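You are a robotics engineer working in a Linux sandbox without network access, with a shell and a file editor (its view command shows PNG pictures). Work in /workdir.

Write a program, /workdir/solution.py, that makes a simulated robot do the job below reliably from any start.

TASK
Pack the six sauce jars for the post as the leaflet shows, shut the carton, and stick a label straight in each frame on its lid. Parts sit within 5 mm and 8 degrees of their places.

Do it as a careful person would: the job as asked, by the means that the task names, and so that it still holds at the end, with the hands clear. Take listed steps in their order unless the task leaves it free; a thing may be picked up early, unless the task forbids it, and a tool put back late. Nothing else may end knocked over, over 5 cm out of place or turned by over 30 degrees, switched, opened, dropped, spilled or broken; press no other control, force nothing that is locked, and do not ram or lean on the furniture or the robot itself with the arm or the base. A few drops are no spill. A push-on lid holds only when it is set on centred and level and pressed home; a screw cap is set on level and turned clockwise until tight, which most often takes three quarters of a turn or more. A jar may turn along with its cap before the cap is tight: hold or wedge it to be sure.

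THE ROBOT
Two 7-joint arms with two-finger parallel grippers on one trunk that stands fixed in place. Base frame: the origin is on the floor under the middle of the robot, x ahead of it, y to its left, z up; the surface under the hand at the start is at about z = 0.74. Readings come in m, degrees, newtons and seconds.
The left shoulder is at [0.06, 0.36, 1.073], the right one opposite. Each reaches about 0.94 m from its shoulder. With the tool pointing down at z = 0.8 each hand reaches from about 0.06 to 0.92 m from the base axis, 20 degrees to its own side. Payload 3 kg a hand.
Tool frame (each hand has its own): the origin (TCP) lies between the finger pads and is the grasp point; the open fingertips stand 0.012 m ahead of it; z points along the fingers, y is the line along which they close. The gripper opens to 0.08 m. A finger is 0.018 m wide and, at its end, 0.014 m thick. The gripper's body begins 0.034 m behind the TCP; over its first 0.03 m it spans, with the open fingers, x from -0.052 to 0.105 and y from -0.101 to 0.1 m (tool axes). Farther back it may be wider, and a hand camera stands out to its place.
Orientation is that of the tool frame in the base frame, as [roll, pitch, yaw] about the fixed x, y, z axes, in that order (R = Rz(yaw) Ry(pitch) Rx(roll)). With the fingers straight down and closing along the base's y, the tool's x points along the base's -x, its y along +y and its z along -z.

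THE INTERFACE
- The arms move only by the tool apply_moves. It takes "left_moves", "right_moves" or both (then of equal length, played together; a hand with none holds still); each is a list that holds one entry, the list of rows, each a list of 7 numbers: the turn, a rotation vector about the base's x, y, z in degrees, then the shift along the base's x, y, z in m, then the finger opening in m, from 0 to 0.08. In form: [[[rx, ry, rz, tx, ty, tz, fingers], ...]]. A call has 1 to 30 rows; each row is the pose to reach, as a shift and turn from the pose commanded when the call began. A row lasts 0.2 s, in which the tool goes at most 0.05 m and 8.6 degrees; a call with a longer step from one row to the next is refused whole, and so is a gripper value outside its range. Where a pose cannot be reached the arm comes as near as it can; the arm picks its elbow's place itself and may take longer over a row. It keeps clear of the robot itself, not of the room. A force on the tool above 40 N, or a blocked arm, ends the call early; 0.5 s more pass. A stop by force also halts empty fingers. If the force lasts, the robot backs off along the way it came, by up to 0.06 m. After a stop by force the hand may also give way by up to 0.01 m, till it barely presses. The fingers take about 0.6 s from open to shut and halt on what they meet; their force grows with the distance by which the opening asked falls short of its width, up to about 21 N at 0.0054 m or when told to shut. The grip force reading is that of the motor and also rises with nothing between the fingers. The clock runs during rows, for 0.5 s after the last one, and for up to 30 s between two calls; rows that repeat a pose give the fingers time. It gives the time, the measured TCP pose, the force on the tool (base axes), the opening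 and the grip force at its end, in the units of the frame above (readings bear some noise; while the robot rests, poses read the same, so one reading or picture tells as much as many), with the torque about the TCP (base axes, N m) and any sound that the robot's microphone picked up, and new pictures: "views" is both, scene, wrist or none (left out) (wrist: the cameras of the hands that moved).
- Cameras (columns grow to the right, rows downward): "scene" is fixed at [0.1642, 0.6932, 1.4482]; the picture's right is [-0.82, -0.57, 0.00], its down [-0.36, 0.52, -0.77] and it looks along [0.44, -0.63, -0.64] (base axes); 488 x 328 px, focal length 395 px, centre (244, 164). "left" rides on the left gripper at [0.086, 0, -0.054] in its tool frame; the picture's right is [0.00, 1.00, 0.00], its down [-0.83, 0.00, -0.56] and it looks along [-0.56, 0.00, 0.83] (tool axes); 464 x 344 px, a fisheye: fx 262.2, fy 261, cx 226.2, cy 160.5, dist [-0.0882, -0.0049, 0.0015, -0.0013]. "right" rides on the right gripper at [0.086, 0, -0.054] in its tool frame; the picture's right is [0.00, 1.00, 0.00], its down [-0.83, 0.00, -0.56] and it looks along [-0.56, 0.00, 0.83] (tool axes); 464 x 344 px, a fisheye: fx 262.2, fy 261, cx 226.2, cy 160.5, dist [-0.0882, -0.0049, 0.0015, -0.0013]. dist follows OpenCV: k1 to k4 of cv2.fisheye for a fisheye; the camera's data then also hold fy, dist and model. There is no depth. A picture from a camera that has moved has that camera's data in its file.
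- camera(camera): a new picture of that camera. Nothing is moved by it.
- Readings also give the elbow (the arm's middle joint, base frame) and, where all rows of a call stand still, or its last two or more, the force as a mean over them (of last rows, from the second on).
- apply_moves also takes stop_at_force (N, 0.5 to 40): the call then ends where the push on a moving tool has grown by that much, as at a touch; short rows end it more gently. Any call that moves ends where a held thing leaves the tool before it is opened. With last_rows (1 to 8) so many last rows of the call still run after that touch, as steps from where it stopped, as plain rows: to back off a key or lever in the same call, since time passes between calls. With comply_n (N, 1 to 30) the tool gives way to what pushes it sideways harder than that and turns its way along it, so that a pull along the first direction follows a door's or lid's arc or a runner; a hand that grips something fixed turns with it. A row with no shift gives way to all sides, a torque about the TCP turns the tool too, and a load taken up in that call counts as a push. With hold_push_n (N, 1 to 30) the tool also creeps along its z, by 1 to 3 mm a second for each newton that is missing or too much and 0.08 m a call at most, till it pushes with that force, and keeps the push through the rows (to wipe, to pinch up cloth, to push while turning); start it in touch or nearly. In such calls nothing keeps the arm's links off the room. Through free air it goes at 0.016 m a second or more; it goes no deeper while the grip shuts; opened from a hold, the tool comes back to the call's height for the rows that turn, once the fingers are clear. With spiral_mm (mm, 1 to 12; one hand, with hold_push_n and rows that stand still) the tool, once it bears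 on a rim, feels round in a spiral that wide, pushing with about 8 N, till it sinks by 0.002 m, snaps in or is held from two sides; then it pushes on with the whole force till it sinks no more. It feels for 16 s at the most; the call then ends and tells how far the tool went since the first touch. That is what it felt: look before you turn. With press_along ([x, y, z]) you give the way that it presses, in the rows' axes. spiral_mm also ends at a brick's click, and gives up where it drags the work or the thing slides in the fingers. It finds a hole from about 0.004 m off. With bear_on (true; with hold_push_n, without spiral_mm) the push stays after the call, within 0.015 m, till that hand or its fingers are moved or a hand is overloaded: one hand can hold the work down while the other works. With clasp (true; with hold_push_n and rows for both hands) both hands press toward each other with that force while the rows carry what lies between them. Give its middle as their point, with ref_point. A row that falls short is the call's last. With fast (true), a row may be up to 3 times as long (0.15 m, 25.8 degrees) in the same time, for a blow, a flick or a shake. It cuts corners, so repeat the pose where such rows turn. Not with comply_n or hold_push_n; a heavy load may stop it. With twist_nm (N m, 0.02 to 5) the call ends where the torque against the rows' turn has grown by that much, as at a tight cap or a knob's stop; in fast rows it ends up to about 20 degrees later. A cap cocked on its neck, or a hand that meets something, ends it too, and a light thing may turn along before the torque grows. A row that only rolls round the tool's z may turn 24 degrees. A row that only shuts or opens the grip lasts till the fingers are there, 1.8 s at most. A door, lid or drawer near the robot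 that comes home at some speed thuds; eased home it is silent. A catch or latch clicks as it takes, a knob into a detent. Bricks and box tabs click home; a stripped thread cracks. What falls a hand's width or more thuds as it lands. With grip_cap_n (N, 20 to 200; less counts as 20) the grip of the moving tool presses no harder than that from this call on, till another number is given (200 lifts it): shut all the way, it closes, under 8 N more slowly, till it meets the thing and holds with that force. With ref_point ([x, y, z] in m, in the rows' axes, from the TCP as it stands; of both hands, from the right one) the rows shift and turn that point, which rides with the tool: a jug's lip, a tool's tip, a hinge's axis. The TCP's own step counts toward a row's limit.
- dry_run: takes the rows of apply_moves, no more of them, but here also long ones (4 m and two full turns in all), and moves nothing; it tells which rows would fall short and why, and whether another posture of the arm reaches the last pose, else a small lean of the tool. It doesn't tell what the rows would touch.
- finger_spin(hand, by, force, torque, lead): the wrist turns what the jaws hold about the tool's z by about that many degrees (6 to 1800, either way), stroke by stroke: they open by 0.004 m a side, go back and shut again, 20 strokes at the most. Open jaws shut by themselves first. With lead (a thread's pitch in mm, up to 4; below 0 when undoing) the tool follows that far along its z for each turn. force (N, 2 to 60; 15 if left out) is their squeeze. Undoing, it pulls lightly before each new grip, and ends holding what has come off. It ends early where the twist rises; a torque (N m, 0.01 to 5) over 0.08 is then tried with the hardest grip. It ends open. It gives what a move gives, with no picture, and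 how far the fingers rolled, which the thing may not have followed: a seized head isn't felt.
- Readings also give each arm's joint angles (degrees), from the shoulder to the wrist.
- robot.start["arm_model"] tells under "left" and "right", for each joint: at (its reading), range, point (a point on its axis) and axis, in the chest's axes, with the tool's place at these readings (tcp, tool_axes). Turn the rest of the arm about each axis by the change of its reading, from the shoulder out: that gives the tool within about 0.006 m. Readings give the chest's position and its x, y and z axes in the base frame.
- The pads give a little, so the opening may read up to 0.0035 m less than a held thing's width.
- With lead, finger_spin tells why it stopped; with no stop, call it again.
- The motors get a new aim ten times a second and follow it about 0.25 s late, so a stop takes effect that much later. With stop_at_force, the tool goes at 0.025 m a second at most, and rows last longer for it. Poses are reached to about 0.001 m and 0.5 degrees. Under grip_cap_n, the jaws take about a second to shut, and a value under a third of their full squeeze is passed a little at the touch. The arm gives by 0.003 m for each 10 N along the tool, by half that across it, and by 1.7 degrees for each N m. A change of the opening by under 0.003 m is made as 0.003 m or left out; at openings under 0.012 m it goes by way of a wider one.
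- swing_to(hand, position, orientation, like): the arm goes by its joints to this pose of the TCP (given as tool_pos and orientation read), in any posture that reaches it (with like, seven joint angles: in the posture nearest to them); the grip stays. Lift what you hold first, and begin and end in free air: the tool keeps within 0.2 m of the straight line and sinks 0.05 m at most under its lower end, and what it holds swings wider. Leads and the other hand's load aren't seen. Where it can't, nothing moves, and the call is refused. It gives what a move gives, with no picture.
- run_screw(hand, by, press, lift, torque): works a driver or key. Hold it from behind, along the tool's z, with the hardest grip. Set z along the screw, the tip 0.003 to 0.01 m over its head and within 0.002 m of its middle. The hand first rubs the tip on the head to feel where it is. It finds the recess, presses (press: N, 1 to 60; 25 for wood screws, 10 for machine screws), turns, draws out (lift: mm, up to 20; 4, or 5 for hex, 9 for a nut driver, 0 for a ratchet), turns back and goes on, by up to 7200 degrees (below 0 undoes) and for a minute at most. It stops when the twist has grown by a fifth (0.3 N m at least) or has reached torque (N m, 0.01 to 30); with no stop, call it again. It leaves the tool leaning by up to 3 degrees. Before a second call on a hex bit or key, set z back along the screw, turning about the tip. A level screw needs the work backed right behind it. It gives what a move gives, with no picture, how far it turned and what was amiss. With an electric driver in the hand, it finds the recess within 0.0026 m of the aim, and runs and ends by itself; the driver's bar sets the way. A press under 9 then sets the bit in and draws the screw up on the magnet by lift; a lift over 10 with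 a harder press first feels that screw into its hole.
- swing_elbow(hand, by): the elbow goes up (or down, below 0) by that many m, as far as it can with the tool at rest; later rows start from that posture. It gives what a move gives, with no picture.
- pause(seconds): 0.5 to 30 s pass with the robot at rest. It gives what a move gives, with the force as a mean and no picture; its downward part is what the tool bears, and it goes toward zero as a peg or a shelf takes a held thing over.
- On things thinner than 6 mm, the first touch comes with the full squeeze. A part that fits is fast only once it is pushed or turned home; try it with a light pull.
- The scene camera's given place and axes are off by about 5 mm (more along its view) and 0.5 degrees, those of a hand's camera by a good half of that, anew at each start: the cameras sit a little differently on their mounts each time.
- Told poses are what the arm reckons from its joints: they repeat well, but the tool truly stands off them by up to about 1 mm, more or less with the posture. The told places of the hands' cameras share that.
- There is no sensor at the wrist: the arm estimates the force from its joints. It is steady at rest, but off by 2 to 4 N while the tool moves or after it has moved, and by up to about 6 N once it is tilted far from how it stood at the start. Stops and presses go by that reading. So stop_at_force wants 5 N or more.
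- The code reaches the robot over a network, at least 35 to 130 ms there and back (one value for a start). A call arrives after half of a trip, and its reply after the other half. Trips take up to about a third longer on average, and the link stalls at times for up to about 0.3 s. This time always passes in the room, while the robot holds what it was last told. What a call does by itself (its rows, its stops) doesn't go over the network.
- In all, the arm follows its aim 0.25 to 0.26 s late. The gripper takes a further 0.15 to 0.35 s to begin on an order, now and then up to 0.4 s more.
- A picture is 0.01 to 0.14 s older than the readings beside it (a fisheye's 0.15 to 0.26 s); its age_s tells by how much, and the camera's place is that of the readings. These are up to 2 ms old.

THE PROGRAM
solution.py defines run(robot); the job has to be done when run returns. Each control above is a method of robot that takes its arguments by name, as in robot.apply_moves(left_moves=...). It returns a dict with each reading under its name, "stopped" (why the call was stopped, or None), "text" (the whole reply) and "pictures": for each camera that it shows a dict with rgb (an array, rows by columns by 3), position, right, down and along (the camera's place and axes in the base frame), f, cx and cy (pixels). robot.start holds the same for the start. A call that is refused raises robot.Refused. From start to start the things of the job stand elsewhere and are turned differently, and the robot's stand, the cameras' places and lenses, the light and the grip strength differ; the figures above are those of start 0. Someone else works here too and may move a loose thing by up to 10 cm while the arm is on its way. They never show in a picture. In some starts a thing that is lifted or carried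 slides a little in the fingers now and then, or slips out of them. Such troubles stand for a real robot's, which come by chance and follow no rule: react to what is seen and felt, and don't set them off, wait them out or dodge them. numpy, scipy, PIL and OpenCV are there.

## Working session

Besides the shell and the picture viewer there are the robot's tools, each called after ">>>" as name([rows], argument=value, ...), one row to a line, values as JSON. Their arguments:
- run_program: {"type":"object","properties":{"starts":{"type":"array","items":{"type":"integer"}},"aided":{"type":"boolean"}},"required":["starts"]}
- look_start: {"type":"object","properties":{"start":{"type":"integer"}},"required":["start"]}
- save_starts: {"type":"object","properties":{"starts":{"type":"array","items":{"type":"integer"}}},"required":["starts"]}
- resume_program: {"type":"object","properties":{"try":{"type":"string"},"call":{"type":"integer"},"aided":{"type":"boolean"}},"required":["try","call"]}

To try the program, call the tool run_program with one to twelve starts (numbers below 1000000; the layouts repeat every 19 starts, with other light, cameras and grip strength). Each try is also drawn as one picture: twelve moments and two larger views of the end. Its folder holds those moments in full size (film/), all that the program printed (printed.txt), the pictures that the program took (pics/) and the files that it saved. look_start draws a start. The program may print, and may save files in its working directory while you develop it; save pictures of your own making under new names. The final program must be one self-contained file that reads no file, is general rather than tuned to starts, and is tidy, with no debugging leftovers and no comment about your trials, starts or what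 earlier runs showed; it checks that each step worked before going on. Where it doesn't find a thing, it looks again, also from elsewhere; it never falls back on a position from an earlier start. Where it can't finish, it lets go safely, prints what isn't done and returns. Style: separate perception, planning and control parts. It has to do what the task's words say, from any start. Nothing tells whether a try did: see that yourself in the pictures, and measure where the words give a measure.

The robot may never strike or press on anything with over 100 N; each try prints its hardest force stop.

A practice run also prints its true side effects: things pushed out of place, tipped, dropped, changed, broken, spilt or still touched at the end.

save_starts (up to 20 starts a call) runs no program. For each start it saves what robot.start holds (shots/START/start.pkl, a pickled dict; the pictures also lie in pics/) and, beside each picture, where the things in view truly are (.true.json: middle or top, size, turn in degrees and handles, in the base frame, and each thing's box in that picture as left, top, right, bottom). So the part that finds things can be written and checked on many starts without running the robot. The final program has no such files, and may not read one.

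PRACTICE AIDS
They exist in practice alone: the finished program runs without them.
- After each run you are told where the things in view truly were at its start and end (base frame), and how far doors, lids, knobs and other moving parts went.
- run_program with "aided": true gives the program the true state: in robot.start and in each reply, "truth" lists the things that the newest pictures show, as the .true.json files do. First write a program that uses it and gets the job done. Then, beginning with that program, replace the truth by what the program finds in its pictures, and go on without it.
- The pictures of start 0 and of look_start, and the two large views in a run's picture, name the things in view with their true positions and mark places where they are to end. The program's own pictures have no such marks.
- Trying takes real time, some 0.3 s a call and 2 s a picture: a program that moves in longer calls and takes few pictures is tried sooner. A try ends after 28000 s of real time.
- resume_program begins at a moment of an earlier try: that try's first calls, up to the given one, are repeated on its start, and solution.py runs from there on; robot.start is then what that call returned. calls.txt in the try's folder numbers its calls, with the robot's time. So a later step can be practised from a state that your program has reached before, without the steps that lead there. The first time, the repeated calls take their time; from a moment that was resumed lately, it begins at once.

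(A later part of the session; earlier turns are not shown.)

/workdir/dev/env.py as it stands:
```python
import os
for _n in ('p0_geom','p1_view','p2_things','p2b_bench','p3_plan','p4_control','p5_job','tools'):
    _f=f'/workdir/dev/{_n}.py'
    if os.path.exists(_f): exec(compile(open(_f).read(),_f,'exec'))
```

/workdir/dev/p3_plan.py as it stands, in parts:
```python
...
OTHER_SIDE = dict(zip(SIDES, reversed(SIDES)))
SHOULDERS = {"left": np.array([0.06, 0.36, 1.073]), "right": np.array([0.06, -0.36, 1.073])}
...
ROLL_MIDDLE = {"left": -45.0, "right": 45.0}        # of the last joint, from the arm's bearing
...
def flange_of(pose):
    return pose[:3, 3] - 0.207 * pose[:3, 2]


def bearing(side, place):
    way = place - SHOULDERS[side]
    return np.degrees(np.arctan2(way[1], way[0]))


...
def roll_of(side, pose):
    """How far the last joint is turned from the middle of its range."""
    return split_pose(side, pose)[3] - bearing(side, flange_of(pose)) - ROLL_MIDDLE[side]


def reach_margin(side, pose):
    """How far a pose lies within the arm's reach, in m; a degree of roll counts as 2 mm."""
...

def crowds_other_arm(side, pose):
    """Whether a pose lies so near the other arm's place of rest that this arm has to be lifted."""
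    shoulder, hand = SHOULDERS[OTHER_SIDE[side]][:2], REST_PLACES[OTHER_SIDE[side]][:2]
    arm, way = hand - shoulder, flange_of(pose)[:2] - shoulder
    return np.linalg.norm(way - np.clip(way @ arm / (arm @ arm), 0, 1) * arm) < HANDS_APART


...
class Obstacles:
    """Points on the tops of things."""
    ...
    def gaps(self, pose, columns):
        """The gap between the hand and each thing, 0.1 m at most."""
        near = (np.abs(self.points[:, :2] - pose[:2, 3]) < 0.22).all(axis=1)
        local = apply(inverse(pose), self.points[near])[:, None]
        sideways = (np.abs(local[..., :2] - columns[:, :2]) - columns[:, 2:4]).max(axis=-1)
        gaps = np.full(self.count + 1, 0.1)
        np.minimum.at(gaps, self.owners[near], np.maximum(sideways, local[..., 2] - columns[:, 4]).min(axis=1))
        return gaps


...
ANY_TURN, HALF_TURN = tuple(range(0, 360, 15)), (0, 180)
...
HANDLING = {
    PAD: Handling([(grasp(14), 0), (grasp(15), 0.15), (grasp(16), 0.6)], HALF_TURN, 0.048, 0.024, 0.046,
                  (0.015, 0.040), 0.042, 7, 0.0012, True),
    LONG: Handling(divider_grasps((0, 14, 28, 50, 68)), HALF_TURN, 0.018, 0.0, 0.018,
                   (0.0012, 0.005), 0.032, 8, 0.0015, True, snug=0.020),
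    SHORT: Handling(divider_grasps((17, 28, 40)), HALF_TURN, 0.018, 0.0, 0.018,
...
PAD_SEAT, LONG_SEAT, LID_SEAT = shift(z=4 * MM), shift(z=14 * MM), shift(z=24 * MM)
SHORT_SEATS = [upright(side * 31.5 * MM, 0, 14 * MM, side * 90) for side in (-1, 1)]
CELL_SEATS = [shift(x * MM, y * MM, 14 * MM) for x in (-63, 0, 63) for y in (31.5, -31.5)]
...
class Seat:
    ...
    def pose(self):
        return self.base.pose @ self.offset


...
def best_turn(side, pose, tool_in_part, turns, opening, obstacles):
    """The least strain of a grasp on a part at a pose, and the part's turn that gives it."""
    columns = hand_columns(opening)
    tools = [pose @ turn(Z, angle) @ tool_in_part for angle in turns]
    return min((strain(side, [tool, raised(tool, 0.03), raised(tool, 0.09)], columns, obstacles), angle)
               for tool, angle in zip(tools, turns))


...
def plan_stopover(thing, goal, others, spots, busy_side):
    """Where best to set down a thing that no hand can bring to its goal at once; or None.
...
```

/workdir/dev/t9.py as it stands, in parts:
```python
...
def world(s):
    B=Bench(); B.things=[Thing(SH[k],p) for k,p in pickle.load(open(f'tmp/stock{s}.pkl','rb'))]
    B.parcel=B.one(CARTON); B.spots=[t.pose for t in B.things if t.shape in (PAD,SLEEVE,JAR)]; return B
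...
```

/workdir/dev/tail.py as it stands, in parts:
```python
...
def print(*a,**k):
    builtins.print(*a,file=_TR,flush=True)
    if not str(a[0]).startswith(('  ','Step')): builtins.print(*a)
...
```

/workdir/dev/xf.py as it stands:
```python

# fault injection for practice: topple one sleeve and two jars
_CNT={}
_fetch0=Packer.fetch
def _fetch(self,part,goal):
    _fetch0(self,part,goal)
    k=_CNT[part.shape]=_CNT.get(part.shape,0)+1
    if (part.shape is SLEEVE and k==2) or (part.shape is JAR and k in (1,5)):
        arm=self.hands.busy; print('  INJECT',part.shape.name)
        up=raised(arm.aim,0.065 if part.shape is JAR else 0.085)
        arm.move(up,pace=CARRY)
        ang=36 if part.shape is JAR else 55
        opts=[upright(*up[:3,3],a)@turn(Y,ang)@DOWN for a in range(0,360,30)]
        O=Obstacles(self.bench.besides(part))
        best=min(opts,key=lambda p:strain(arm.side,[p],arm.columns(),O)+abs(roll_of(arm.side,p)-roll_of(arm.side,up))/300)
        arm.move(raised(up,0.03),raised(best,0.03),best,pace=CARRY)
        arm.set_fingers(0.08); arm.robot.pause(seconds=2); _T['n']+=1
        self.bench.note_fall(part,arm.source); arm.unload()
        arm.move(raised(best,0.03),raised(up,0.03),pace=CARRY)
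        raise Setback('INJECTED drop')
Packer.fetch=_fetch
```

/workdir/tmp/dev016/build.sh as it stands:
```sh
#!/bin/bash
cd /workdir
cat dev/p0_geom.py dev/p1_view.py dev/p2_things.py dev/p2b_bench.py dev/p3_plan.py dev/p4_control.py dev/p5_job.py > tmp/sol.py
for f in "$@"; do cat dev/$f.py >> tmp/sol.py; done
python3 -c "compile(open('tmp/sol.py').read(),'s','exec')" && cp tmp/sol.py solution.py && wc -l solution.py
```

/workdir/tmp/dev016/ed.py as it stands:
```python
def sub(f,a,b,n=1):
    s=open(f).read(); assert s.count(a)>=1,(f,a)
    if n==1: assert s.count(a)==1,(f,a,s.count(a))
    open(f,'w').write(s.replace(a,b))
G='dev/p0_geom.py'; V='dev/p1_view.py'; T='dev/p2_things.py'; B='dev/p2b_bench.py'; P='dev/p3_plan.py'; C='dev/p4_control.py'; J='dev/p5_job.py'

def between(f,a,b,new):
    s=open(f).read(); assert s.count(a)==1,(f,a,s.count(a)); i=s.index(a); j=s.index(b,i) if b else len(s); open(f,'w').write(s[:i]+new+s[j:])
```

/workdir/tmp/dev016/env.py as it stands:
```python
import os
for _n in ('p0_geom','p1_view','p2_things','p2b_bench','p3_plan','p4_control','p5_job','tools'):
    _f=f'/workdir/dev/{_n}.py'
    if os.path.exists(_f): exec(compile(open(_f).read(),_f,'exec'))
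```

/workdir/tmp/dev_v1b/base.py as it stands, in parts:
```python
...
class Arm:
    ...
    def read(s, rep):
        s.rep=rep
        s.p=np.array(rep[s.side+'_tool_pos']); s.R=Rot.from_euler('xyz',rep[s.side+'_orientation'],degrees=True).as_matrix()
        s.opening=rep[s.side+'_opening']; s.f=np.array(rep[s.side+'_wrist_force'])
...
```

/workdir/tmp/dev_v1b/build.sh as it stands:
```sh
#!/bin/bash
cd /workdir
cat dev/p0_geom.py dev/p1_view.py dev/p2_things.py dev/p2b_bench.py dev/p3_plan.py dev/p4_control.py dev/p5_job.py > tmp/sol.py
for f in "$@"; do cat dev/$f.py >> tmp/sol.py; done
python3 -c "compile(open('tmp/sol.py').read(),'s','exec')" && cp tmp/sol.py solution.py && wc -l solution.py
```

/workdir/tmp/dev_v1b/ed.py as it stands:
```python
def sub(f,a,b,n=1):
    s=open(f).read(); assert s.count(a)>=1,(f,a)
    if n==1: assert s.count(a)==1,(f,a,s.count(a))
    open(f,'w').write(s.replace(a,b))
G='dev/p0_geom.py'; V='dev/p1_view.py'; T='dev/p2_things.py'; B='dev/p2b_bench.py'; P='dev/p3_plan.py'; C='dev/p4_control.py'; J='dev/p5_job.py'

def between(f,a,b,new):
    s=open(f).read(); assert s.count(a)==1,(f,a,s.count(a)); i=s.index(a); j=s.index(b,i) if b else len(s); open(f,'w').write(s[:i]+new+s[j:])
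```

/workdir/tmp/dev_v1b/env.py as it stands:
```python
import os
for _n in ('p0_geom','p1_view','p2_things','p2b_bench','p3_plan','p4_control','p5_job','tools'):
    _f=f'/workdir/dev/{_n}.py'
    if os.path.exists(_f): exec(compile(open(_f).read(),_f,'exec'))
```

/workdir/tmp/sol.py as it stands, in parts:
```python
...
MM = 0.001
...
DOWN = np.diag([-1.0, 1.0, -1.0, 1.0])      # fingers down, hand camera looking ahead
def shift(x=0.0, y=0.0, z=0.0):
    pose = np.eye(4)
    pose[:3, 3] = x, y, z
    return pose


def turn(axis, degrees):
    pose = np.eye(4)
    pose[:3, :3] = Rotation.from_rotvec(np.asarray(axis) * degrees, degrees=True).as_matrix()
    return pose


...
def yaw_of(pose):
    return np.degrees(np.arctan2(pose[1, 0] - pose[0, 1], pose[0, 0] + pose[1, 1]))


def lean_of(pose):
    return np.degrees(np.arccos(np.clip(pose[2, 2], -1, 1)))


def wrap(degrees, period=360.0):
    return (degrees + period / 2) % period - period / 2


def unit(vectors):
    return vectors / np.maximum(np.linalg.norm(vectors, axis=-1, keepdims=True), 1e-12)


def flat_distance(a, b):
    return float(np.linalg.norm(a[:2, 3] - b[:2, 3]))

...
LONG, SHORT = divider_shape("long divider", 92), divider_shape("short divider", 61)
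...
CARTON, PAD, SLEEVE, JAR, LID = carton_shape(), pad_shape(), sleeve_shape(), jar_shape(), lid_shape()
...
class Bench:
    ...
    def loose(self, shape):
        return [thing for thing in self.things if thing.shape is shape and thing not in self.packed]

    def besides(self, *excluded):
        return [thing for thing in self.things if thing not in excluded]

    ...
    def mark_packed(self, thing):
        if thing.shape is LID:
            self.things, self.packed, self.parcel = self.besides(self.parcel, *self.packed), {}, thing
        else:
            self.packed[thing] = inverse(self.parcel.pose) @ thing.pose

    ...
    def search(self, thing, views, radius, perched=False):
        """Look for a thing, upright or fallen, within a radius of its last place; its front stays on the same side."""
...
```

```bash
cd /workdir; cat dev/sv.py | head -30; cat > dev/t24.py <<'E'
exec(open('dev/sv.py').read())
import re
UP,FORE=0.3266,0.3928
def wrist_joints(side,pose):
    axis,out=pose[:3,2],flange_of(pose)-SHOULDERS[side]
    fore=unit(out)
    for _ in range(6):
        u=unit(fore-(fore@axis)*axis)
        w=out-0.088*u; d=min(np.linalg.norm(w),UP+FORE-1e-6)
        hinge=unit(np.cross(Z,w))
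        dip=np.degrees(np.arccos((FORE**2+d*d-UP**2)/(2*FORE*d)))+12.13
        fore=turn(hinge,dip)[:3,:3]@unit(w)
    inward=np.cross(hinge,fore)
    q6=np.degrees(np.arccos(fore@axis)); q5=np.degrees(np.arctan2(axis@hinge,axis@inward))
    q7=np.degrees(np.arctan2(np.cross(u,-pose[:3,0])@Z if 0 else np.cross(u,-pose[:3,0])@-axis,u@-pose[:3,0]))
    return q5,q6,q7,np.degrees(np.arcsin(axis@inward))
def P(v):
    T=shift(*np.array(v[:3])*MM); T[:3,:3]=Rotation.from_euler('xyz',v[3:],degrees=True).as_matrix(); return T
if __name__=='__main__':
    print(np.round(wrist_joints('left',P([580.6,113.4,1084.5,180,0,-179.8])),1),np.round(wrist_joints('right',P([507.1,-338.8,986.1,180,0.1,-179.9])),1))
    ok=[]
    for f in sorted(glob.glob('runs/04[056]_*/trace.txt')):
        last=None
        for l in open(f):
            m=re.match(r'  #(\d+) t\S+ ([lr]) (\S+) n\d+ \[([^|]*)\|([^]]*)\]',l)
            if not m: continue
            side={'l':'left','r':'right'}[m[2]]; T=P([float(x) for x in (m[4]+m[5]).split()])
            q=wrist_joints(side,T); lean=180-lean_of(T)
            if 'out of reach' in l:
                if last!=(f,side): print(f[5:17],m[1],side[0],m[3][:26],'lean %.0f'%lean,np.round(q),'roll %.0f'%roll_of(side,T),re.search(r'row \d+: ([^;(]*)',l)[1])
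                last=(f,side)
            else: ok.append((lean,*q,roll_of(side,T)-(q[2]-ROLL_MIDDLE[side]),f[5:17],m[1],m[3])); last=None
    A=np.array([o[:6] for o in ok])
    for lo,hi in ((0,5),(5,20),(20,35),(35,50),(50,90)):
        s=(A[:,0]>=lo)&(A[:,0]<hi); print(lo,hi,s.sum(),'inplane',np.percentile(A[s,4],[0,1,5,50]).round(),'|q5|',np.percentile(abs(A[s,1]),[50,95,99,100]).round(),'rolldiff',np.percentile(abs(wrap(A[s,5])),[50,95,99,100]).round())
    seen=set()
    for o in sorted(ok,key=lambda o:o[4])[:150]:
        if (o[6],o[8]) not in seen: print(np.round(o[:6]),o[6:])
        seen.add((o[6],o[8]))
E
python3 dev/t24.py 2>&1 | cut -c1-170 | head -90
```

```text
exec(open("/workdir/dev/env.py").read())
np.set_printoptions(legacy='1.25',suppress=True,precision=3)
def survey(s):
    f=sorted(glob.glob(f'/workdir/runs/0[01][019]_start{s}/log.pkl'))[-1]
    M={'left':Correction(MOUNT_SPREAD),'right':Correction(MOUNT_SPREAD)}
    return [View(p,T,o,M[side]) for n,side,p,T,o in pickle.load(open(f,'rb'))]
def truth(s):
    out={}
    for f in glob.glob(f'/workdir/shots/{s}/pics/*.true.json'):
        j=json.load(open(f))
        if isinstance(j,dict): j=j.get('things')
        for t in j or []:
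            m=t['centre']
            L=out.setdefault(t['name'],[])
            if not any(np.linalg.norm(np.array(m)-a[0])<0.01 for a in L): L.append((np.array(m),t['yaw']))
    return out
[ 0.  64.6 25.5 64.6] [-0.  46.2 -2.6 46.2]
040_start100 61 r move<travel<post_watcher lean 35 [ -6.  11. -65.  11.] roll -61 the arm would meet the other arm
045_start111 45 r move<travel<approach lean 53 [-137.   28.   15.  -20.] roll 94 the arm would meet the robot's body
045_start111 49 r move<travel<approach lean 53 [-136.   27.   16.  -19.] roll 94 the arm would meet the robot's body
045_start111 53 r move<travel<approach lean 53 [-135.   26.   17.  -18.] roll 94 the arm would meet the robot's body
045_start111 57 r move<travel<approach lean 53 [-134.   25.   19.  -17.] roll 94 the arm would meet the robot's body
046_start135 425 r move<travel<set_down lean 57 [-162.   38.  -46.  -35.] roll 64 the arm would meet the robot's body
046_start135 433 r move<travel<set_down lean 19 [-44.  21. -88.  15.] roll -100 joint 5, 6 at its end 
046_start135 436 r move<back_off<recovering lean 20 [-44.  22. -88.  15.] roll -100 joint 5, 6 at its end 
046_start135 439 r move<back_off<recovering lean 20 [-42.  22. -86.  16.] roll -100 joint 5, 6 at its end 
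046_start135 442 r move<travel<set_down lean 21 [-42.  22. -85.  16.] roll -100 joint 5, 6 at its end 
046_start135 445 r move<travel<set_down lean 21 [-42.  22. -85.  16.] roll -99 joint 5, 6 at its end 
046_start135 448 r move<travel<set_down lean 21 [-41.  22. -84.  17.] roll -99 joint 5, 6 at its end 
046_start135 451 r move<travel<set_down lean 22 [-40.  22. -83.  17.] roll -99 joint 5, 6 at its end 
046_start135 454 r move<travel<set_down lean 23 [-40.  22. -83.  17.] roll -99 joint 5, 6 at its end 
046_start135 457 r move<travel<set_down lean 23 [-39.  22. -82.  17.] roll -99 joint 5, 6 at its end 
046_start135 460 r move<travel<set_down lean 24 [-39.  22. -81.  17.] roll -98 joint 5, 6 at its end 
046_start136 152 r move<pack_one<g lean 50 [-130.   23.   19.  -15.] roll 88 joint 6 at its end 
046_start136 364 l move<travel<set_down lean 53 [160.  32.  32. -30.] roll -77 the arm would meet the robot's body
046_start136 383 l move<travel<set_down lean 53 [160.  32.  32. -30.] roll -77 the arm would meet the robot's body
046_start136 404 l move<travel<set_down lean 56 [159.  37.  37. -34.] roll -70 the arm would meet the robot's body
046_start136 424 l move<travel<set_down lean 53 [160.  31.  32. -29.] roll -77 the arm would meet the robot's body
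046_start136 443 l move<travel<set_down lean 56 [159.  37.  37. -34.] roll -70 the arm would meet the robot's body
046_start138 63 r move<travel<post_watcher lean 34 [ -6.  11. -63.  11.] roll -61 the arm would meet the other arm
046_start141 387 r move<travel<set_down lean 54 [-145.   17.  -14.  -14.] roll 79 joint 6 at its end 
046_start141 406 r move<travel<set_down lean 55 [-145.   17.  -13.  -14.] roll 79 joint 6 at its end 
046_start141 429 l move<travel<set_down lean 51 [141.  19.  47. -15.] roll -39 joint 6 at its end 
046_start141 644 l move<press_on<stick lean 2 [ -1.  62. -66.  62.] roll -21 joint 1 at its end 
046_start141 650 l move<press_on<stick lean 2 [ -1.  63. -66.  63.] roll -21 joint 1 at its end 
046_start141 655 l move<travel<use lean 2 [ -1.  64. -66.  64.] roll -20 joint 1 at its end 
046_start141 658 l move<travel<use lean 2 [ -1.  66. -66.  66.] roll -21 joint 1 at its end 
046_start141 661 l move<travel<use lean 2 [ -1.  67. -65.  67.] roll -20 joint 1 at its end 
046_start141 664 l move<travel<use lean 2 [ -1.  68. -66.  68.] roll -20 joint 1 at its end 
046_start141 667 l move<travel<use lean 1 [ -1.  68. -66.  68.] roll -20 joint 1 at its end 
046_start141 670 l move<travel<use lean 1 [ -1.  70. -65.  70.] roll -20 joint 1 at its end 
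046_start143 462 l move<travel<set_down lean 51 [133.  29.  34. -19.] roll -41 joint 6 at its end 
046_start143 481 l move<travel<set_down lean 51 [133.  30.  31. -20.] roll -44 joint 6 at its end 
046_start143 503 r move<travel<set_down lean 36 [-135.   16. -100.  -11.] roll -20 joint 6 at its end 
046_start143 522 r move<travel<set_down lean 46 [-128.   30.  -63.  -18.] roll 5 joint 6 at its end 
046_start143 544 l move<travel<set_down lean 51 [132.  30.  49. -19.] roll -24 joint 6 at its end 
046_start147 393 l move<travel<set_down lean 45 [174.  19.  60. -19.] roll -68 the arm would meet the robot's body
046_start147 450 r move<travel<set_down lean 65 [-164.   45.    7.  -43.] roll 120 joint 5 at its end 
046_start147 474 r move<travel<set_down lean 65 [-164.   45.    6.  -43.] roll 120 joint 5 at its end 
046_start147 581 r move<travel<post_watcher lean 20 [-10.  32. -22.  32.] roll -62 the arm would meet the other arm
0 5 5329 inplane [ 1.  4.  9. 41.] |q5| [0. 2. 3. 8.] rolldiff [  0.   1.   2. 169.]
5 20 656 inplane [ 2.  4.  8. 34.] |q5| [ 8. 40. 67. 81.] rolldiff [  5.  86. 155. 172.]
20 35 807 inplane [-8. -5. -1. 15.] |q5| [ 30.  93. 125. 128.] rolldiff [ 30. 142. 152. 176.]
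35 50 207 inplane [-16. -16.  -9.   9.] |q5| [ 50. 122. 171. 174.] rolldiff [ 90. 174. 180. 180.]
50 90 155 inplane [-44. -44. -42. -17.] |q5| [132. 161. 164. 164.] rolldiff [122. 157. 162. 165.]
[  58.  154.   50.   -4.  -44. -148.] ('046_start147', '166', 'shut<pick<fetch')
[  58.  154.   50.   -4.  -44. -148.] ('046_start147', '165', 'move<pick<fetch')
[  62. -164.   45.    5.  -43.  160.] ('046_start147', '499', 'move<set_down<fetch')
[  62. -164.   45.    5.  -43.  160.] ('046_start147', '500', 'set_fingers<let_go<set_down')
[  62.  154.   49.   -7.  -42. -146.] ('046_start141', '240', 'set_fingers<let_go<set_down')
[  62.  154.   49.   -7.  -42. -146.] ('046_start141', '239', 'move<set_down<fetch')
[  58.  154.   47.   -6.  -41. -146.] ('046_start147', '163', 'move<approach<pick')
[  65. -163.   42.    8.  -40.  157.] ('046_start147', '451', 'move<back_off<recovering')
[  62.  152.   46.   -9.  -39. -144.] ('046_start143', '258', 'set_fingers<let_go<set_down')
[  62.  152.   46.   -9.  -39. -144.] ('046_start143', '257', 'move<set_down<fetch')
[  72. -152.   44.   15.  -38.  142.] ('046_start141', '459', 'move<travel<set_down')
[  62. -164.   39.    7.  -38.  158.] ('046_start147', '498', 'move<travel<set_down')
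[  62.  150.   42.  -12.  -35. -141.] ('046_start143', '256', 'move<travel<set_down')
[  58.  136.   52.   -7.  -34. -126.] ('046_start138', '169', 'shut<pick<fetch')
[  58.  136.   52.   -7.  -34. -126.] ('046_start138', '167', 'move<pick<fetch')
[  58.  151.   38.  -12.  -33. -141.] ('046_start147', '161', 'move<travel<approach')
[  58.  134.   49.  -10.  -32. -123.] ('046_start138', '165', 'move<approach<pick')
[  57. -160.   34.  -43.  -32.  153.] ('046_start135', '426', 'move<back_off<recovering')
[  56.  158.   33.   35.  -31. -151.] ('046_start136', '444', 'move<back_off<recovering')
[  62.  154.   34.  -15.  -30. -146.] ('046_start138', '387', 'move<set_down<fetch')
[  62.  154.   34.  -15.  -30. -146.] ('046_start138', '388', 'set_fingers<let_go<set_down')
[  62.  151.   30.  -18.  -26. -141.] ('046_start138', '386', 'move<travel<set_down')
[  58.  129.   43.  -19.  -25. -114.] ('046_start138', '163', 'move<travel<approach')
[  58.  159.   24.  -14.  -22. -153.] ('046_start150', '184', 'move<travel<approach')
[  58.  158.   23.  -15.  -21. -152.] ('046_start150', '186', 'move<back_off<recovering')
[  58. -115.   52.   14.  -20.  102.] ('046_start145', '205', 'shut<pick<fetch')
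[  58. -115.   51.   14.  -20.  102.] ('046_start145', '203', 'move<pick<fetch')
[  58. -115.   52.   13.  -19.  102.] ('046_start135', '164', 'move<pick<fetch')
[  58. -114.   52.   14.  -19.  101.] ('046_start135', '165', 'shut<pick<fetch')
[  53. -136.   27.   16.  -19.  124.] ('045_start111', '46', 'move<back_off<recovering')
[  58. -114.   50.   17.  -18.   99.] ('046_start145', '201', 'move<approach<pick')
[  58. -113.   51.   17.  -18.   99.] ('046_start135', '162', 'move<approach<pick')
[  51.  130.   28.   28.  -17. -116.] ('046_start143', '482', 'move<back_off<recovering')
[  55. -115.   39.   30.  -15.   96.] ('046_start145', '147', 'move<pack_one<g')
[  55. -115.   39.   30.  -15.   96.] ('046_start145', '148', 'set_fingers<pack_one<g')
[  51.  139.   18.   46.  -14. -130.] ('046_start141', '430', 'move<back_off<recovering')
[  58. -108.   48.   26.  -13.   90.] ('046_start145', '196', 'move<back_off<recovering')
[  58. -108.   47.   27.  -13.   89.] ('046_start145', '193', 'move<travel<approach')
[  58. -107.   48.   26.  -13.   89.] ('046_start135', '160', 'move<travel<approach')
[  55. -106.   45.   28.  -11.   85.] ('046_start143', '153', 'set_fingers<pack_one<g')
[  55. -106.   45.   28.  -11.   85.] ('046_start143', '152', 'move<pack_one<g')
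```

```bash
cd /workdir; cat dev/t9.py dev/t22.py dev/t23.py; grep -n "roll_of\|ROLL_MIDDLE\|reach_margin\|split_pose" dev/p*.py dev/xf.py
```

```text
exec(open('dev/sv.py').read())
import time
SH={s.name:s for s in (CARTON,PAD,RACK,SLEEVE,JAR,LID,FEEDER,LEAFLET,LONG,SHORT,FRAGILE,ADDRESS)}
def world(s):
    B=Bench(); B.things=[Thing(SH[k],p) for k,p in pickle.load(open(f'tmp/stock{s}.pkl','rb'))]
    B.parcel=B.one(CARTON); B.spots=[t.pose for t in B.things if t.shape in (PAD,SLEEVE,JAR)]; return B
for s in map(int,sys.argv[1:]):
    t0=time.time(); B=world(s)
    C=B.parcel; busy='left'; line=f'{s:2d}'
    for sh,seats in ((PAD,[PAD_SEAT]),(LONG,[LONG_SEAT]),(SHORT,SHORT_SEATS),(SLEEVE,CELL_SEATS),(JAR,CELL_SEATS),(LID,[LID_SEAT])):
        line+=' |'+sh.name[:3]
        for seat in seats:
            th=min(B.loose(sh),key=lambda t:flat_distance(t.pose,C.pose)); goal=C.pose@seat; way=HANDLING[sh]
            p=plan_transfer(th,raised(goal,way.drop),B.besides(th),busy); busy=p.side if p else busy
            if p is None: line+=' NONE'+str(th.place[:2].round(2))
            else:
                O=Obstacles(B.besides(th)); pick=th.pose@turn(Z,p.turn)@p.grasp; g=raised(goal,way.drop)
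                place=g@turn(Z,best_turn(p.side,g,p.grasp,way.turns,way.release,O)[1])@p.grasp
                g1=O.gaps(pick,hand_columns(way.approach)).min()/MM; g2=O.gaps(place,hand_columns(way.release)).min()/MM
                line+=f' {p.side[0]}{min(g1,99):.0f}/{g2:.0f}'
                if lean_of(p.grasp@DOWN)>1: line+='t%.0f'%lean_of(p.grasp@DOWN)
                if sh in (LONG,SHORT,PAD): line+='(%.0f,%.0f)'%(p.grasp[0,3]/MM,p.grasp[2,3]/MM)
                if sh is SLEEVE and p.grasp[2,3]>0.049: line+='HI'
                try:
                    r=plan_route(p.side,raised(pick,0.02),raised(place,max(way.mouth+0.015,0.07)),hand_columns(way.squeeze,(sh,inverse(p.grasp))),O)
                    if len(r)>3: line+='V'
                    if r[0][2,3]-pick[2,3]>0.125: line+='H%.0f'%((r[0][2,3]-pick[2,3])/MM)
                except Setback: line+='NOROUTE'
            th.pose=goal; B.mark_packed(th)
    for sh,fr in LABEL_FRAMES:
        l=B.one(sh); r=plan_label(l,B.one(LID).pose@fr,B.besides(l,B.one(FEEDER),B.one(ADDRESS),B.one(FRAGILE))); line+=' '+str(r and (r.slope,r.skew))
    print(line,'%.0fs'%(time.time()-t0))
# coverage of righting
exec(open('dev/t9.py').read().split("for s in map")[0])
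import warnings; warnings.simplefilter('ignore')
def cases(s,rng):
    B=world(s); C=B.parcel
    for sh,seats in ((PAD,[PAD_SEAT]),(LONG,[LONG_SEAT]),(SHORT,SHORT_SEATS),(SLEEVE,CELL_SEATS),(JAR,CELL_SEATS)):
        for seat in seats:
            th=min(B.loose(sh),key=lambda t:flat_distance(t.pose,C.pose)); goal=C.pose@seat
            if sh in (SLEEVE,JAR) and rng.random()<0.34:
                # the others of its kind are packed first
                rest=[t for t in B.loose(sh) if t is not th]; 
                r,h=(0.0265,0.048) if sh is SLEEVE else (0.022,0.07)
                O=Obstacles(B.besides(th))
                for _ in range(100):
                    p=upright(*(th.place[:2]+rng.normal(0,0.04,2)),BENCH,rng.uniform(0,360))
                    if O.gaps(p@turn(X,180),np.array([[0,0,h/2,r,0.2]])).min()>0: break
                else: continue
                yield B,Thing(sh,p@sh.fallen.guesses[0]),th,raised(C.pose@seats[-1],HANDLING[sh].drop),B.besides(th,*rest)
            th.pose=goal; B.mark_packed(th)
if __name__=='__main__' and sys.argv[0].endswith('t22.py'):
  tot={}
  for s in map(int,sys.argv[1:]):
    rng=np.random.default_rng(s); line=f'{s}'
    for B,f,th,goal,others in cases(s,rng):
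        t0=time.time(); spot=plan_stopover(f,goal,others,B.spots,'left')
        two=spot is not None and lean_of(spot)>60
        if two: spot=plan_stopover(Thing(f.shape,spot),goal,others,B.spots,'left')
        ok=spot is not None and lean_of(spot)<1
        take=min(best_turn(sd,f.pose,g,ANY_TURN,HANDLING[f.shape].approach,Obstacles(others))[0] for sd in SIDES for g,_ in HANDLING[f.shape].grasps)
        line+=f' {f.shape.name[-3:]}:{"ok" if ok else "NO"}{"2" if two else ""}{"" if np.isfinite(take) else "(take)"} {time.time()-t0:.0f}s'
        tot.setdefault(f.shape.name,[]).append(ok)
    print(line,flush=True)
  print({k:(np.mean(v),len(v)) for k,v in tot.items()})
exec(open('dev/t22.py').read().split("if __name__")[0])
for s in range(19):
    rng=np.random.default_rng(s)
    for B,f,th,goal,others in cases(s,rng):
        O=Obstacles(others); op=HANDLING[f.shape].approach
        take=min(best_turn(sd,f.pose,g,ANY_TURN,op,O)[0] for sd in SIDES for g,_ in HANDLING[f.shape].grasps)
        if np.isfinite(take): continue
        g=HANDLING[f.shape].grasps[-3][0]; tool=max((f.pose@turn(Z,a)@g for a in ANY_TURN),key=lambda t:-t[2,2])
        gaps=O.gaps(tool,hand_columns(op))
        alt={}
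        for nm,gs in (('flip',[g@turn(Z,180)]),('up6',[g@shift(z=-0.006)@turn(Z,h) for h in (0,180)]),('up9',[g@shift(z=-0.009)@turn(Z,h) for h in (0,180)])):
            alt[nm]=round(min(best_turn(sd,f.pose,x,ANY_TURN,op,O)[0] for sd in SIDES for x in gs),1)
        print(s,f.shape.name,f.place[:2],[round(reach_margin(sd,tool),3) for sd in SIDES],[(others[i].shape.name,round(gaps[i]*1e3)) for i in range(len(others)) if gaps[i]<0.0015],alt)
dev/p3_plan.py:11:ROLL_MIDDLE = {"left": -45.0, "right": 45.0}        # of the last joint, from the arm's bearing
dev/p3_plan.py:32:def split_pose(side, pose):
dev/p3_plan.py:36:    middle = bearing(side, flange_of(pose)) + ROLL_MIDDLE[side]
dev/p3_plan.py:42:    first = split_pose(side, start)
dev/p3_plan.py:43:    change = split_pose(side, goal) - first
dev/p3_plan.py:49:def roll_of(side, pose):
dev/p3_plan.py:51:    return split_pose(side, pose)[3] - bearing(side, flange_of(pose)) - ROLL_MIDDLE[side]
dev/p3_plan.py:54:def reach_margin(side, pose):
dev/p3_plan.py:60:               (148 - abs(roll_of(side, pose))) * 2 * MM)
dev/p3_plan.py:109:    margin = min(reach_margin(side, pose) for pose in poses)
dev/p3_plan.py:115:    roll = roll_of(side, poses[0]) + ROLL_MIDDLE[side]
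dev/p3_plan.py:137:        margin = min(reach_margin(side, pose) for pose in path)
dev/xf.py:15:        best=min(opts,key=lambda p:strain(arm.side,[p],arm.columns(),O)+abs(roll_of(arm.side,p)-roll_of(arm.side,up))/300)
```

```bash
cd /workdir; cat > dev/t25.py <<'E'
exec(open('dev/t24.py').read().split("if __name__")[0])
seen={}
for f in sorted(glob.glob('runs/0[234]*/trace.txt')):
    if '046' in f or '045' in f: continue
    for l in open(f):
        m=re.match(r'  #(\d+) t\S+ ([lr]) (\S+) n\d+ \[([^|]*)\|([^]]*)\]',l)
        if not m: continue
        side={'l':'left','r':'right'}[m[2]]; T=P([float(x) for x in (m[4]+m[5]).split()])
        if T[2,2]>-0.999 or np.linalg.norm((T[:3,3]-SHOULDERS[side])[:2])<0.3:
            q=wrist_joints(side,T)
            if q[3]<3:
                k=(f[5:17],side[0],m[3].split('<')[-1]); 
                if k not in seen or q[3]<seen[k][4]: seen[k]=np.round((180-lean_of(T),*q,'out of reach' in l))
for k,v in seen.items(): print(k,v)
E
python3 dev/t25.py | head -70
```

```text
('021_start23/', 'r', 'post_watcher') [ 37.  91.  13. 126.  -0.   0.]
('021_start23/', 'r', 'pick') [  0.  -6.   1. -11.   1.   0.]
('021_start25/', 'r', 'post_watcher') [ 37.  91.  16. 120.  -0.   0.]
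('027_start23/', 'r', 'post_watcher') [ 37.  81.  13. 116.   2.   0.]
('032_start47/', 'l', 'post_watcher') [  37.  -84.   23. -119.    2.    0.]
('032_start48/', 'r', 'post_watcher') [  37.   56.    5. -168.    3.    0.]
('032_start49/', 'r', 'post_watcher') [ 37.  75.  10. 144.   3.   0.]
('032_start50/', 'r', 'post_watcher') [ 37.  87.  20. 118.   1.   0.]
('032_start52/', 'r', 'post_watcher') [ 37.  84.   9. 162.   1.   0.]
('037_start38/', 'l', 'peel') [ 30. -19.   3. -79.   3.   0.]
('037_start52/', 'r', 'post_watcher') [ 37.  84.   9. 162.   1.   0.]
('037_start55/', 'r', 'post_watcher') [ 37.  91.  13. 125.  -0.   0.]
('040_start103', 'l', 'post_watcher') [  37.  -84.   15. -117.    2.    0.]
('040_start103', 'r', 'fetch') [ 32. -46.   4. 178.   3.   0.]
('040_start103', 'r', 'set_down') [ 32. -47.   4. 178.   3.   0.]
('040_start107', 'r', 'post_watcher') [ 37.  86.  20. 117.   1.   0.]
('040_start108', 'r', 'post_watcher') [ 37.  82.  11. 132.   2.   0.]
('040_start109', 'r', 'post_watcher') [ 37.  93.  17. 123.  -1.   0.]
('040_start113', 'r', 'post_watcher') [ 37.  79.  14. 117.   3.   0.]
('040_start115', 'r', 'post_watcher') [ 37.  87.  15. 119.   1.   0.]
('040_start118', 'r', 'post_watcher') [ 37.  89.  12. 126.   0.   0.]
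('041_start118', 'l', 'post_watcher') [  37.  -85.   17. -113.    2.    0.]
('041_start118', 'l', 'recovering') [  37.  -80.   17. -109.    3.    0.]
```

```bash
cd /workdir; cp -r dev tmp/dev_v2; dev/build.sh; cat dev/env.py; (python3 dev/t9.py $(seq 0 9) > tmp/t9a.txt 2>&1 & python3 dev/t9.py $(seq 10 18) > tmp/t9b.txt 2>&1; wait); cat tmp/t9a.txt tmp/t9b.txt > tmp/t9_before.txt; cut -c1-330 tmp/t9_before.txt
```

```text
1996 solution.py
import os
for _n in ('p0_geom','p1_view','p2_things','p2b_bench','p3_plan','p4_control','p5_job','tools'):
    _f=f'/workdir/dev/{_n}.py'
    if os.path.exists(_f): exec(compile(open(_f).read(),_f,'exec'))
 0 |foa l23/6(0,14) |lon l7/21(50,33) |sho l7/16(28,33) l8/8(28,30) |net r18/8 r18/8 r27/8 r22/8 r13/8 r83/8 |sau r26/3 r27/3 r26/3 r27/3 r31/3 r99/3 |lid l46/22 (60, 0) (60, 0) 19s
 1 |foa l3/7(0,15) |lon l7/18(-50,33) |sho l5/16(28,30) l8/16(28,30) |net r13/8 r29/8 r9/8 r30/8 r27/8 r84/8 |sau r22/3 r26/3 r27/3 r31/3 r99/3 r9/2t8 |lid l64/22 (55, 0) (55, 0) 16s
 2 |foa l34/6(0,14) |lon l7/18(-50,33)V |sho l7/16(28,33) l8/8(-28,30) |net l10/8 l31/8 l16/8 r18/8 r31/8 r14/8 |sau l19/2t8 l23/3 r12/2t16 r21/3 r31/3 r78/3 |lid l66/22 (60, 0) (60, 0) 21s
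 3 |foa l25/6(0,14) |lon l8/17(-14,30) |sho l8/11(-28,30) l8/11(-28,30) |net l13/8 r13/8 r26/8 r31/8 r29/8 r83/8 |sau r16/2t8 r27/3 r27/3 r19/3 r31/3 r40/3 |lid l46/22 (60, 0) (60, 0) 24s
 4 |foa l22/6(0,14) |lon l8/18(0,30) |sho l8/10(-28,30) l8/14(28,30) |net r18/8 r22/8 r12/8 r30/7t8 r31/8 r79/7t8 |sau l30/3 r16/3 r27/3 r21/3 r27/3 r56/3 |lid l95/22 (60, 0) (60, 0) 21s
 5 |foa l3/7(0,15) |lon l7/21(50,33) |sho r7/14(-28,33) r8/11(-28,30) |net r18/8 r30/8 r31/8 r9/8 r12/8 r57/6t24 |sau r16/3 r25/3 r24/3 r16/3 r31/3 r99/3 |lid l54/22 (60, 0) (60, 0) 24s
 6 |foa l30/6(0,14) |lon l7/21(0,33) |sho l8/16(28,30) l8/16(28,30) |net r12/8 r25/8 r9/8 r30/8 r23/8 r64/7t8 |sau r22/3 r27/3 r26/3 r31/3 r99/3 r34/3 |lid l55/22 (60, 0) (60, 0) 20s
 7 |foa r17/6(0,14) |lon l9/14(68,30) |sho l8/11(-40,30) r11/11(-28,33) |net r13/8 r31/8 r12/8 r31/8 r13/8 r64/7t8 |sau r18/2t8 r27/3 r10/3 r25/3 r31/3 r99/3 |lid l44/22 (60, 0) (60, 0) 28s
 8 |foa l3/7(0,15) |lon l7/18(0,33) |sho l8/11(-28,30) l8/8(-28,30) |net l16/8 l31/8 l18/8 l49/8 l21/8 r73/8 |sau l23/3 r18/2t16 l16/2t8 r34/2t16 r99/2t16 r7/2t32V |lid l44/22 (60, 0) (60, 0) 19s
 9 |foa l22/6(0,14) |lon l9/14(-68,30) |sho l8/16(28,30) l8/14(28,30) |net l18/8 l31/8 l26/8 r31/8 r22/7 r70/8 |sau l22/3 l11/3 l17/3 r27/3 r28/3 r97/3 |lid l67/22 (60, 0) (60, 0) 29s
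10 |foa l15/6(0,14) |lon l7/21(0,33) |sho l8/16(28,30) l8/16(28,30) |net r18/8 r31/8 r9/8 r28/8 r13/8 r70/8 |sau r23/3 r22/3 r15/3 r27/3 r28/3 r99/3 |lid l87/22 (60, 0) (60, 0) 20s
11 |foa l4/6(0,14) |lon l7/21(0,33) |sho l8/16(-28,30) l8/15(-28,30) |net r15/8 r28/8 r16/8 r28/8 r13/8 r80/8 |sau r26/3 r12/3 r27/3 r27/3 r85/3 r21/3 |lid l53/22 (60, 0) (60, 0) 18s
12 |foa l3/7(0,15) |lon l7/21(0,33) |sho l8/12(-28,30) l8/8(28,30) |net r20/8 r9/8 r25/8 r31/8 r13/8 r77/8 |sau r17/3 r21/3 r14/3 r27/3 r31/3 r99/3 |lid l50/22 (60, 0) (60, 0) 18s
13 |foa l11/6(0,14) |lon l9/13(68,30) |sho l8/16(28,30) l8/16(-28,30) |net l9/8 r31/8 r13/8 r23/8 r8/8 r13/8 |sau r25/3 r25/3 r23/3 r31/3 r31/3 r99/3 |lid l66/22 (60, 0) (60, -16) 23s
14 |foa l23/6(0,14) |lon l9/14(68,30) |sho l8/16(28,30) l8/11(40,30) |net r13/8 r31/8 r18/8 r21/6t16 r35/8 r90/6t16 |sau r27/3 r22/3 r23/3 r27/3 r30/3 r21/3 |lid l66/22 (60, 0) (60, 0) 20s
15 |foa l23/6(0,14) |lon l7/21(14,33) |sho l7/14(28,33) l8/8(-28,30) |net l9/8 r24/8 r13/8 r46/8 r31/8 r88/8 |sau l17/3 r24/3 r27/3 r37/3 r36/3 r30/3 |lid l57/22 (60, 0) (60, 0) 23s
16 |foa l17/6(0,14) |lon l6/21(-28,33) |sho l8/12(-40,30) l8/16(-28,30) |net l18/8 r13/8 r31/8 r24/8 r31/8 r95/8 |sau r16/2t8 r27/3 r29/3 r21/3 r99/3 r10/2t16H174 |lid l67/22 (60, 0) (60, -8) 23s
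17 |foa l22/6(0,14) |lon l7/18(-28,33)V |sho l7/14(28,33) l8/16(28,30) |net r16/8 r13/8 r25/8 r22/8 r31/8 r83/8 |sau r18/3 r27/3 r27/3 r31/3 r99/3 r10/3 |lid l46/22 (60, 0) (60, 0) 20s
18 |foa l3/7(0,15) |lon l9/14(-68,30) |sho l8/11(-28,30) l8/8(-28,30) |net l15/8 r9/8 l35/8 r31/8 r13/8 r83/8 |sau r12/2t16 r27/3 r15/2t8 r28/3 r48/3 r99/3 |lid l44/22 (60, 0) (60, 0) 20s
```

```bash
cd /workdir; cat > tmp/e.py <<'E'
exec(open('dev/ed.py').read())
sub(G,'''    pose[:3, :3] = Rotation.from_rotvec(np.asarray(axis) * degrees, degrees=True).as_matrix()
''','''    pose[:3, :3] = cv2.Rodrigues(np.asarray(axis, float) * np.radians(degrees))[0]
''')
sub(P,'''ROLL_MIDDLE = {"left": -45.0, "right": 45.0}        # of the last joint, from the arm's bearing
''','''UPPER_ARM, FOREARM, WRIST_OFFSET = 0.3266, 0.3928, 0.088
ROLL_MIDDLE = {"left": -45.0, "right": 45.0}        # the middle of the last joint's range
''')
sub(P,'''def split_pose(side, pose):''','''def posture(side, pose):
    """With the elbow up: the wrist's place from the shoulder, its bend, and the last joint's turn from mid-range."""
    axis = pose[:3, 2]
    forearm = flange = flange_of(pose) - SHOULDERS[side]
    for _ in range(2):
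        wrist = flange - WRIST_OFFSET * unit(forearm - (forearm @ axis) * axis)
        outward, length = unit(wrist * (1, 1, 0)), np.linalg.norm(wrist)
        crook = np.arccos(min((length ** 2 + FOREARM ** 2 - UPPER_ARM ** 2) / (2 * FOREARM * length), 1))
        slope = crook + np.radians(12) - np.arcsin(wrist[2] / length)
        bend = np.degrees(np.arctan2(-axis[2], axis @ outward) - slope)
        slope += np.radians(min(bend - 20, 0))      # the arm swings its elbow to keep the wrist from straightening
        forearm = outward * np.cos(slope) - Z * np.sin(slope)
    roll = np.degrees(np.arctan2(-forearm @ pose[:3, 1], -forearm @ pose[:3, 0]))
    return wrist, bend, wrap(roll - ROLL_MIDDLE[side])


def split_pose(side, pose):''')
sub(P,'''    middle = bearing(side, flange_of(pose)) + ROLL_MIDDLE[side]
    return np.r_[pose[:3, 3], middle + wrap(yaw_of(turn(lean, -1.0) @ pose @ DOWN) - middle), lean]''',
'''    rough = bearing(side, flange_of(pose)) + ROLL_MIDDLE[side] + posture(side, pose)[2]
    return np.r_[pose[:3, 3], rough + wrap(yaw_of(turn(lean, -1.0) @ pose @ DOWN) - rough), lean]''')
between(P,'def roll_of(side, pose):','def crowds_other_arm','''def reach_margin(side, pose):
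    """How far a pose lies within the arm's reach, in m; a degree at the wrist counts as 2 to 3 mm."""
    wrist, bend, roll = posture(side, pose)
    across = np.linalg.norm((flange_of(pose) - SHOULDERS[OTHER_SIDE[side]])[:2])
    return min(0.712 - np.linalg.norm(wrist), np.linalg.norm(wrist[:2]) - 0.207, across - 0.22,
               (148 - abs(roll)) * 2 * MM, (bend + 5) * 3 * MM)


''')
sub(P,'''    roll = roll_of(side, poses[0]) + ROLL_MIDDLE[side]
    pointing, outward = poses[0][:2, 2], unit(poses[0][:2, 3] - SHOULDERS[side][:2])
    leaning = (pointing @ pointing) ** 2 * (2.5 - 2 * unit(pointing) @ outward)
''','''    roll, leaning = posture(side, poses[0])[2] + ROLL_MIDDLE[side], 2 * (1 - poses[0][2, 2] ** 2) ** 2
''')
sub(P,'''near = (np.abs(self.points[:, :2] - pose[:2, 3]) < 0.22).all(axis=1)''','''near = (np.abs(self.points[:, :2] - pose[:2, 3] + 0.08 * pose[:2, 2]) < 0.22).all(axis=1)''')
sub('dev/xf.py','abs(roll_of(arm.side,p)-roll_of(arm.side,up))','abs(posture(arm.side,p)[2]-posture(arm.side,up)[2])')
E
python3 tmp/e.py; (python3 dev/t9.py $(seq 0 9) > tmp/t9a.txt 2>&1 & python3 dev/t9.py $(seq 10 18) > tmp/t9b.txt 2>&1; wait); cat tmp/t9a.txt tmp/t9b.txt > tmp/t9_after.txt; cat > tmp/dif.py <<'E'
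for a,b in zip(open('tmp/t9_before.txt'),open('tmp/t9_after.txt')):
    a,b=a.split(),b.split(); print(a[0],[(x,y) for x,y in zip(a,b) if x!=y])
E
python3 tmp/dif.py
```

```text
0 [('(60,', '(65,'), ('(60,', '(65,'), ('19s', '21s')]
1 [('16s', '17s')]
2 [('r12/2t16', 'r15/2t16'), ('21s', '23s')]
3 [('l8/11(-28,30)', 'l8/11(28,30)'), ('(60,', '(65,'), ('(60,', '(65,')]
4 [('l8/10(-28,30)', 'l8/10(28,30)')]
5 [('(60,', '(65,')]
6 [('(60,', '(65,'), ('20s', '19s')]
7 [('(60,', '(65,'), ('(60,', '(65,'), ('28s', '26s')]
8 [('r7/2t32V', 'NONE['), ('|lid', '0.92'), ('l44/22', '-0.2'), ('(60,', ']'), ('0)', '|lid'), ('(60,', 'l44/22'), ('0)', '(60,'), ('19s', '0)')]
9 [('29s', '27s')]
10 [('20s', '21s')]
11 [('18s', '20s')]
12 [('18s', '20s')]
13 [('23s', '24s')]
14 [('(60,', '(65,'), ('(60,', '(65,')]
15 []
16 []
17 [('(60,', '(65,'), ('(60,', '(65,'), ('20s', '19s')]
18 [('l8/11(-28,30)', 'l8/11(28,30)'), ('l8/8(-28,30)', 'l8/8(28,30)'), ('20s', '19s')]
```

```bash
cd /workdir; cat > tmp/q.py <<'E'
exec(open('dev/t9.py').read().split("for s in map")[0])
B=world(8); C=B.parcel
for sh,seats in ((PAD,[PAD_SEAT]),(LONG,[LONG_SEAT]),(SHORT,SHORT_SEATS),(SLEEVE,CELL_SEATS),(JAR,CELL_SEATS[:5])):
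    for seat in seats:
        th=min(B.loose(sh),key=lambda t:flat_distance(t.pose,C.pose)); th.pose=C.pose@seat; B.mark_packed(th)
th=B.loose(JAR)[0]; O=Obstacles(B.besides(th)); goal=C.pose@CELL_SEATS[5]; print(th.place,goal[:3,3])
for g,_ in HANDLING[JAR].grasps[:9]:
    a=best_turn('right',th.pose,g,ANY_TURN,0.06,O); b=best_turn('right',goal,g,ANY_TURN,0.054,O)
    T=th.pose@turn(Z,a[1])@g
    print(g[0,2].round(2),a,b,reach_margin('right',T),posture('right',T))
t0=time.time(); sp=plan_stopover(th,goal,B.besides(th),B.spots,'right'); print(sp,time.time()-t0)
E
python3 tmp/q.py
```

```text
[ 0.923 -0.201  0.74 ] [0.702 0.047 0.754]
0.0 (inf, 0) (1.7093656054265292, 135) -0.08037357871085438 (array([ 0.777,  0.143, -0.063]), 73.43971650408986, -55.42623806044293)
0.14 (inf, 0) (2.09871330234372, 135) -0.0542053209923361 (array([ 0.749,  0.142, -0.076]), 64.40806577388378, -56.30727335678938)
-0.14 (inf, 0) (2.1579298387358605, 225) -0.10872064206599485 (array([ 0.806,  0.144, -0.052]), 82.21565453669757, -54.8302098441642)
0.28 (inf, 0) (1.981131964053782, 135) -0.031037398759904633 (array([ 0.724,  0.14 , -0.094]), 55.03690377479233, -57.58677774787188)
-0.28 (inf, 0) (2.240816452103799, 225) -0.13859925219971103 (array([ 0.837,  0.144, -0.046]), 90.67694979155999, -54.45443879694224)
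0.41 (inf, 0) (2.0414871215413304, 135) -0.011604980513384766 (array([ 0.701,  0.137, -0.114]), 45.335754039155184, -59.471832826929315)
-0.41 (inf, 0) (2.5581508323202073, 225) -0.16929644755910822 (array([ 0.868,  0.145, -0.044]), 98.8499098571319, -54.26190132611693)
0.53 (inf, 0) (2.1514279746798977, 135) 0.003033667574947274 (array([ 0.684,  0.127, -0.136]), 26.49586644303569, -64.86755716466628)
-0.53 (inf, 0) (3.0939918467317935, 300) -0.20015422431429586 (array([ 0.899,  0.145, -0.046]), 106.76283799065244, -54.23561587324974)
[[ 1.    -0.     0.     0.431]
 [ 0.     1.     0.    -0.043]
 [-0.    -0.     1.     0.74 ]
 [ 0.     0.     0.     1.   ]] 22.91347575187683
```

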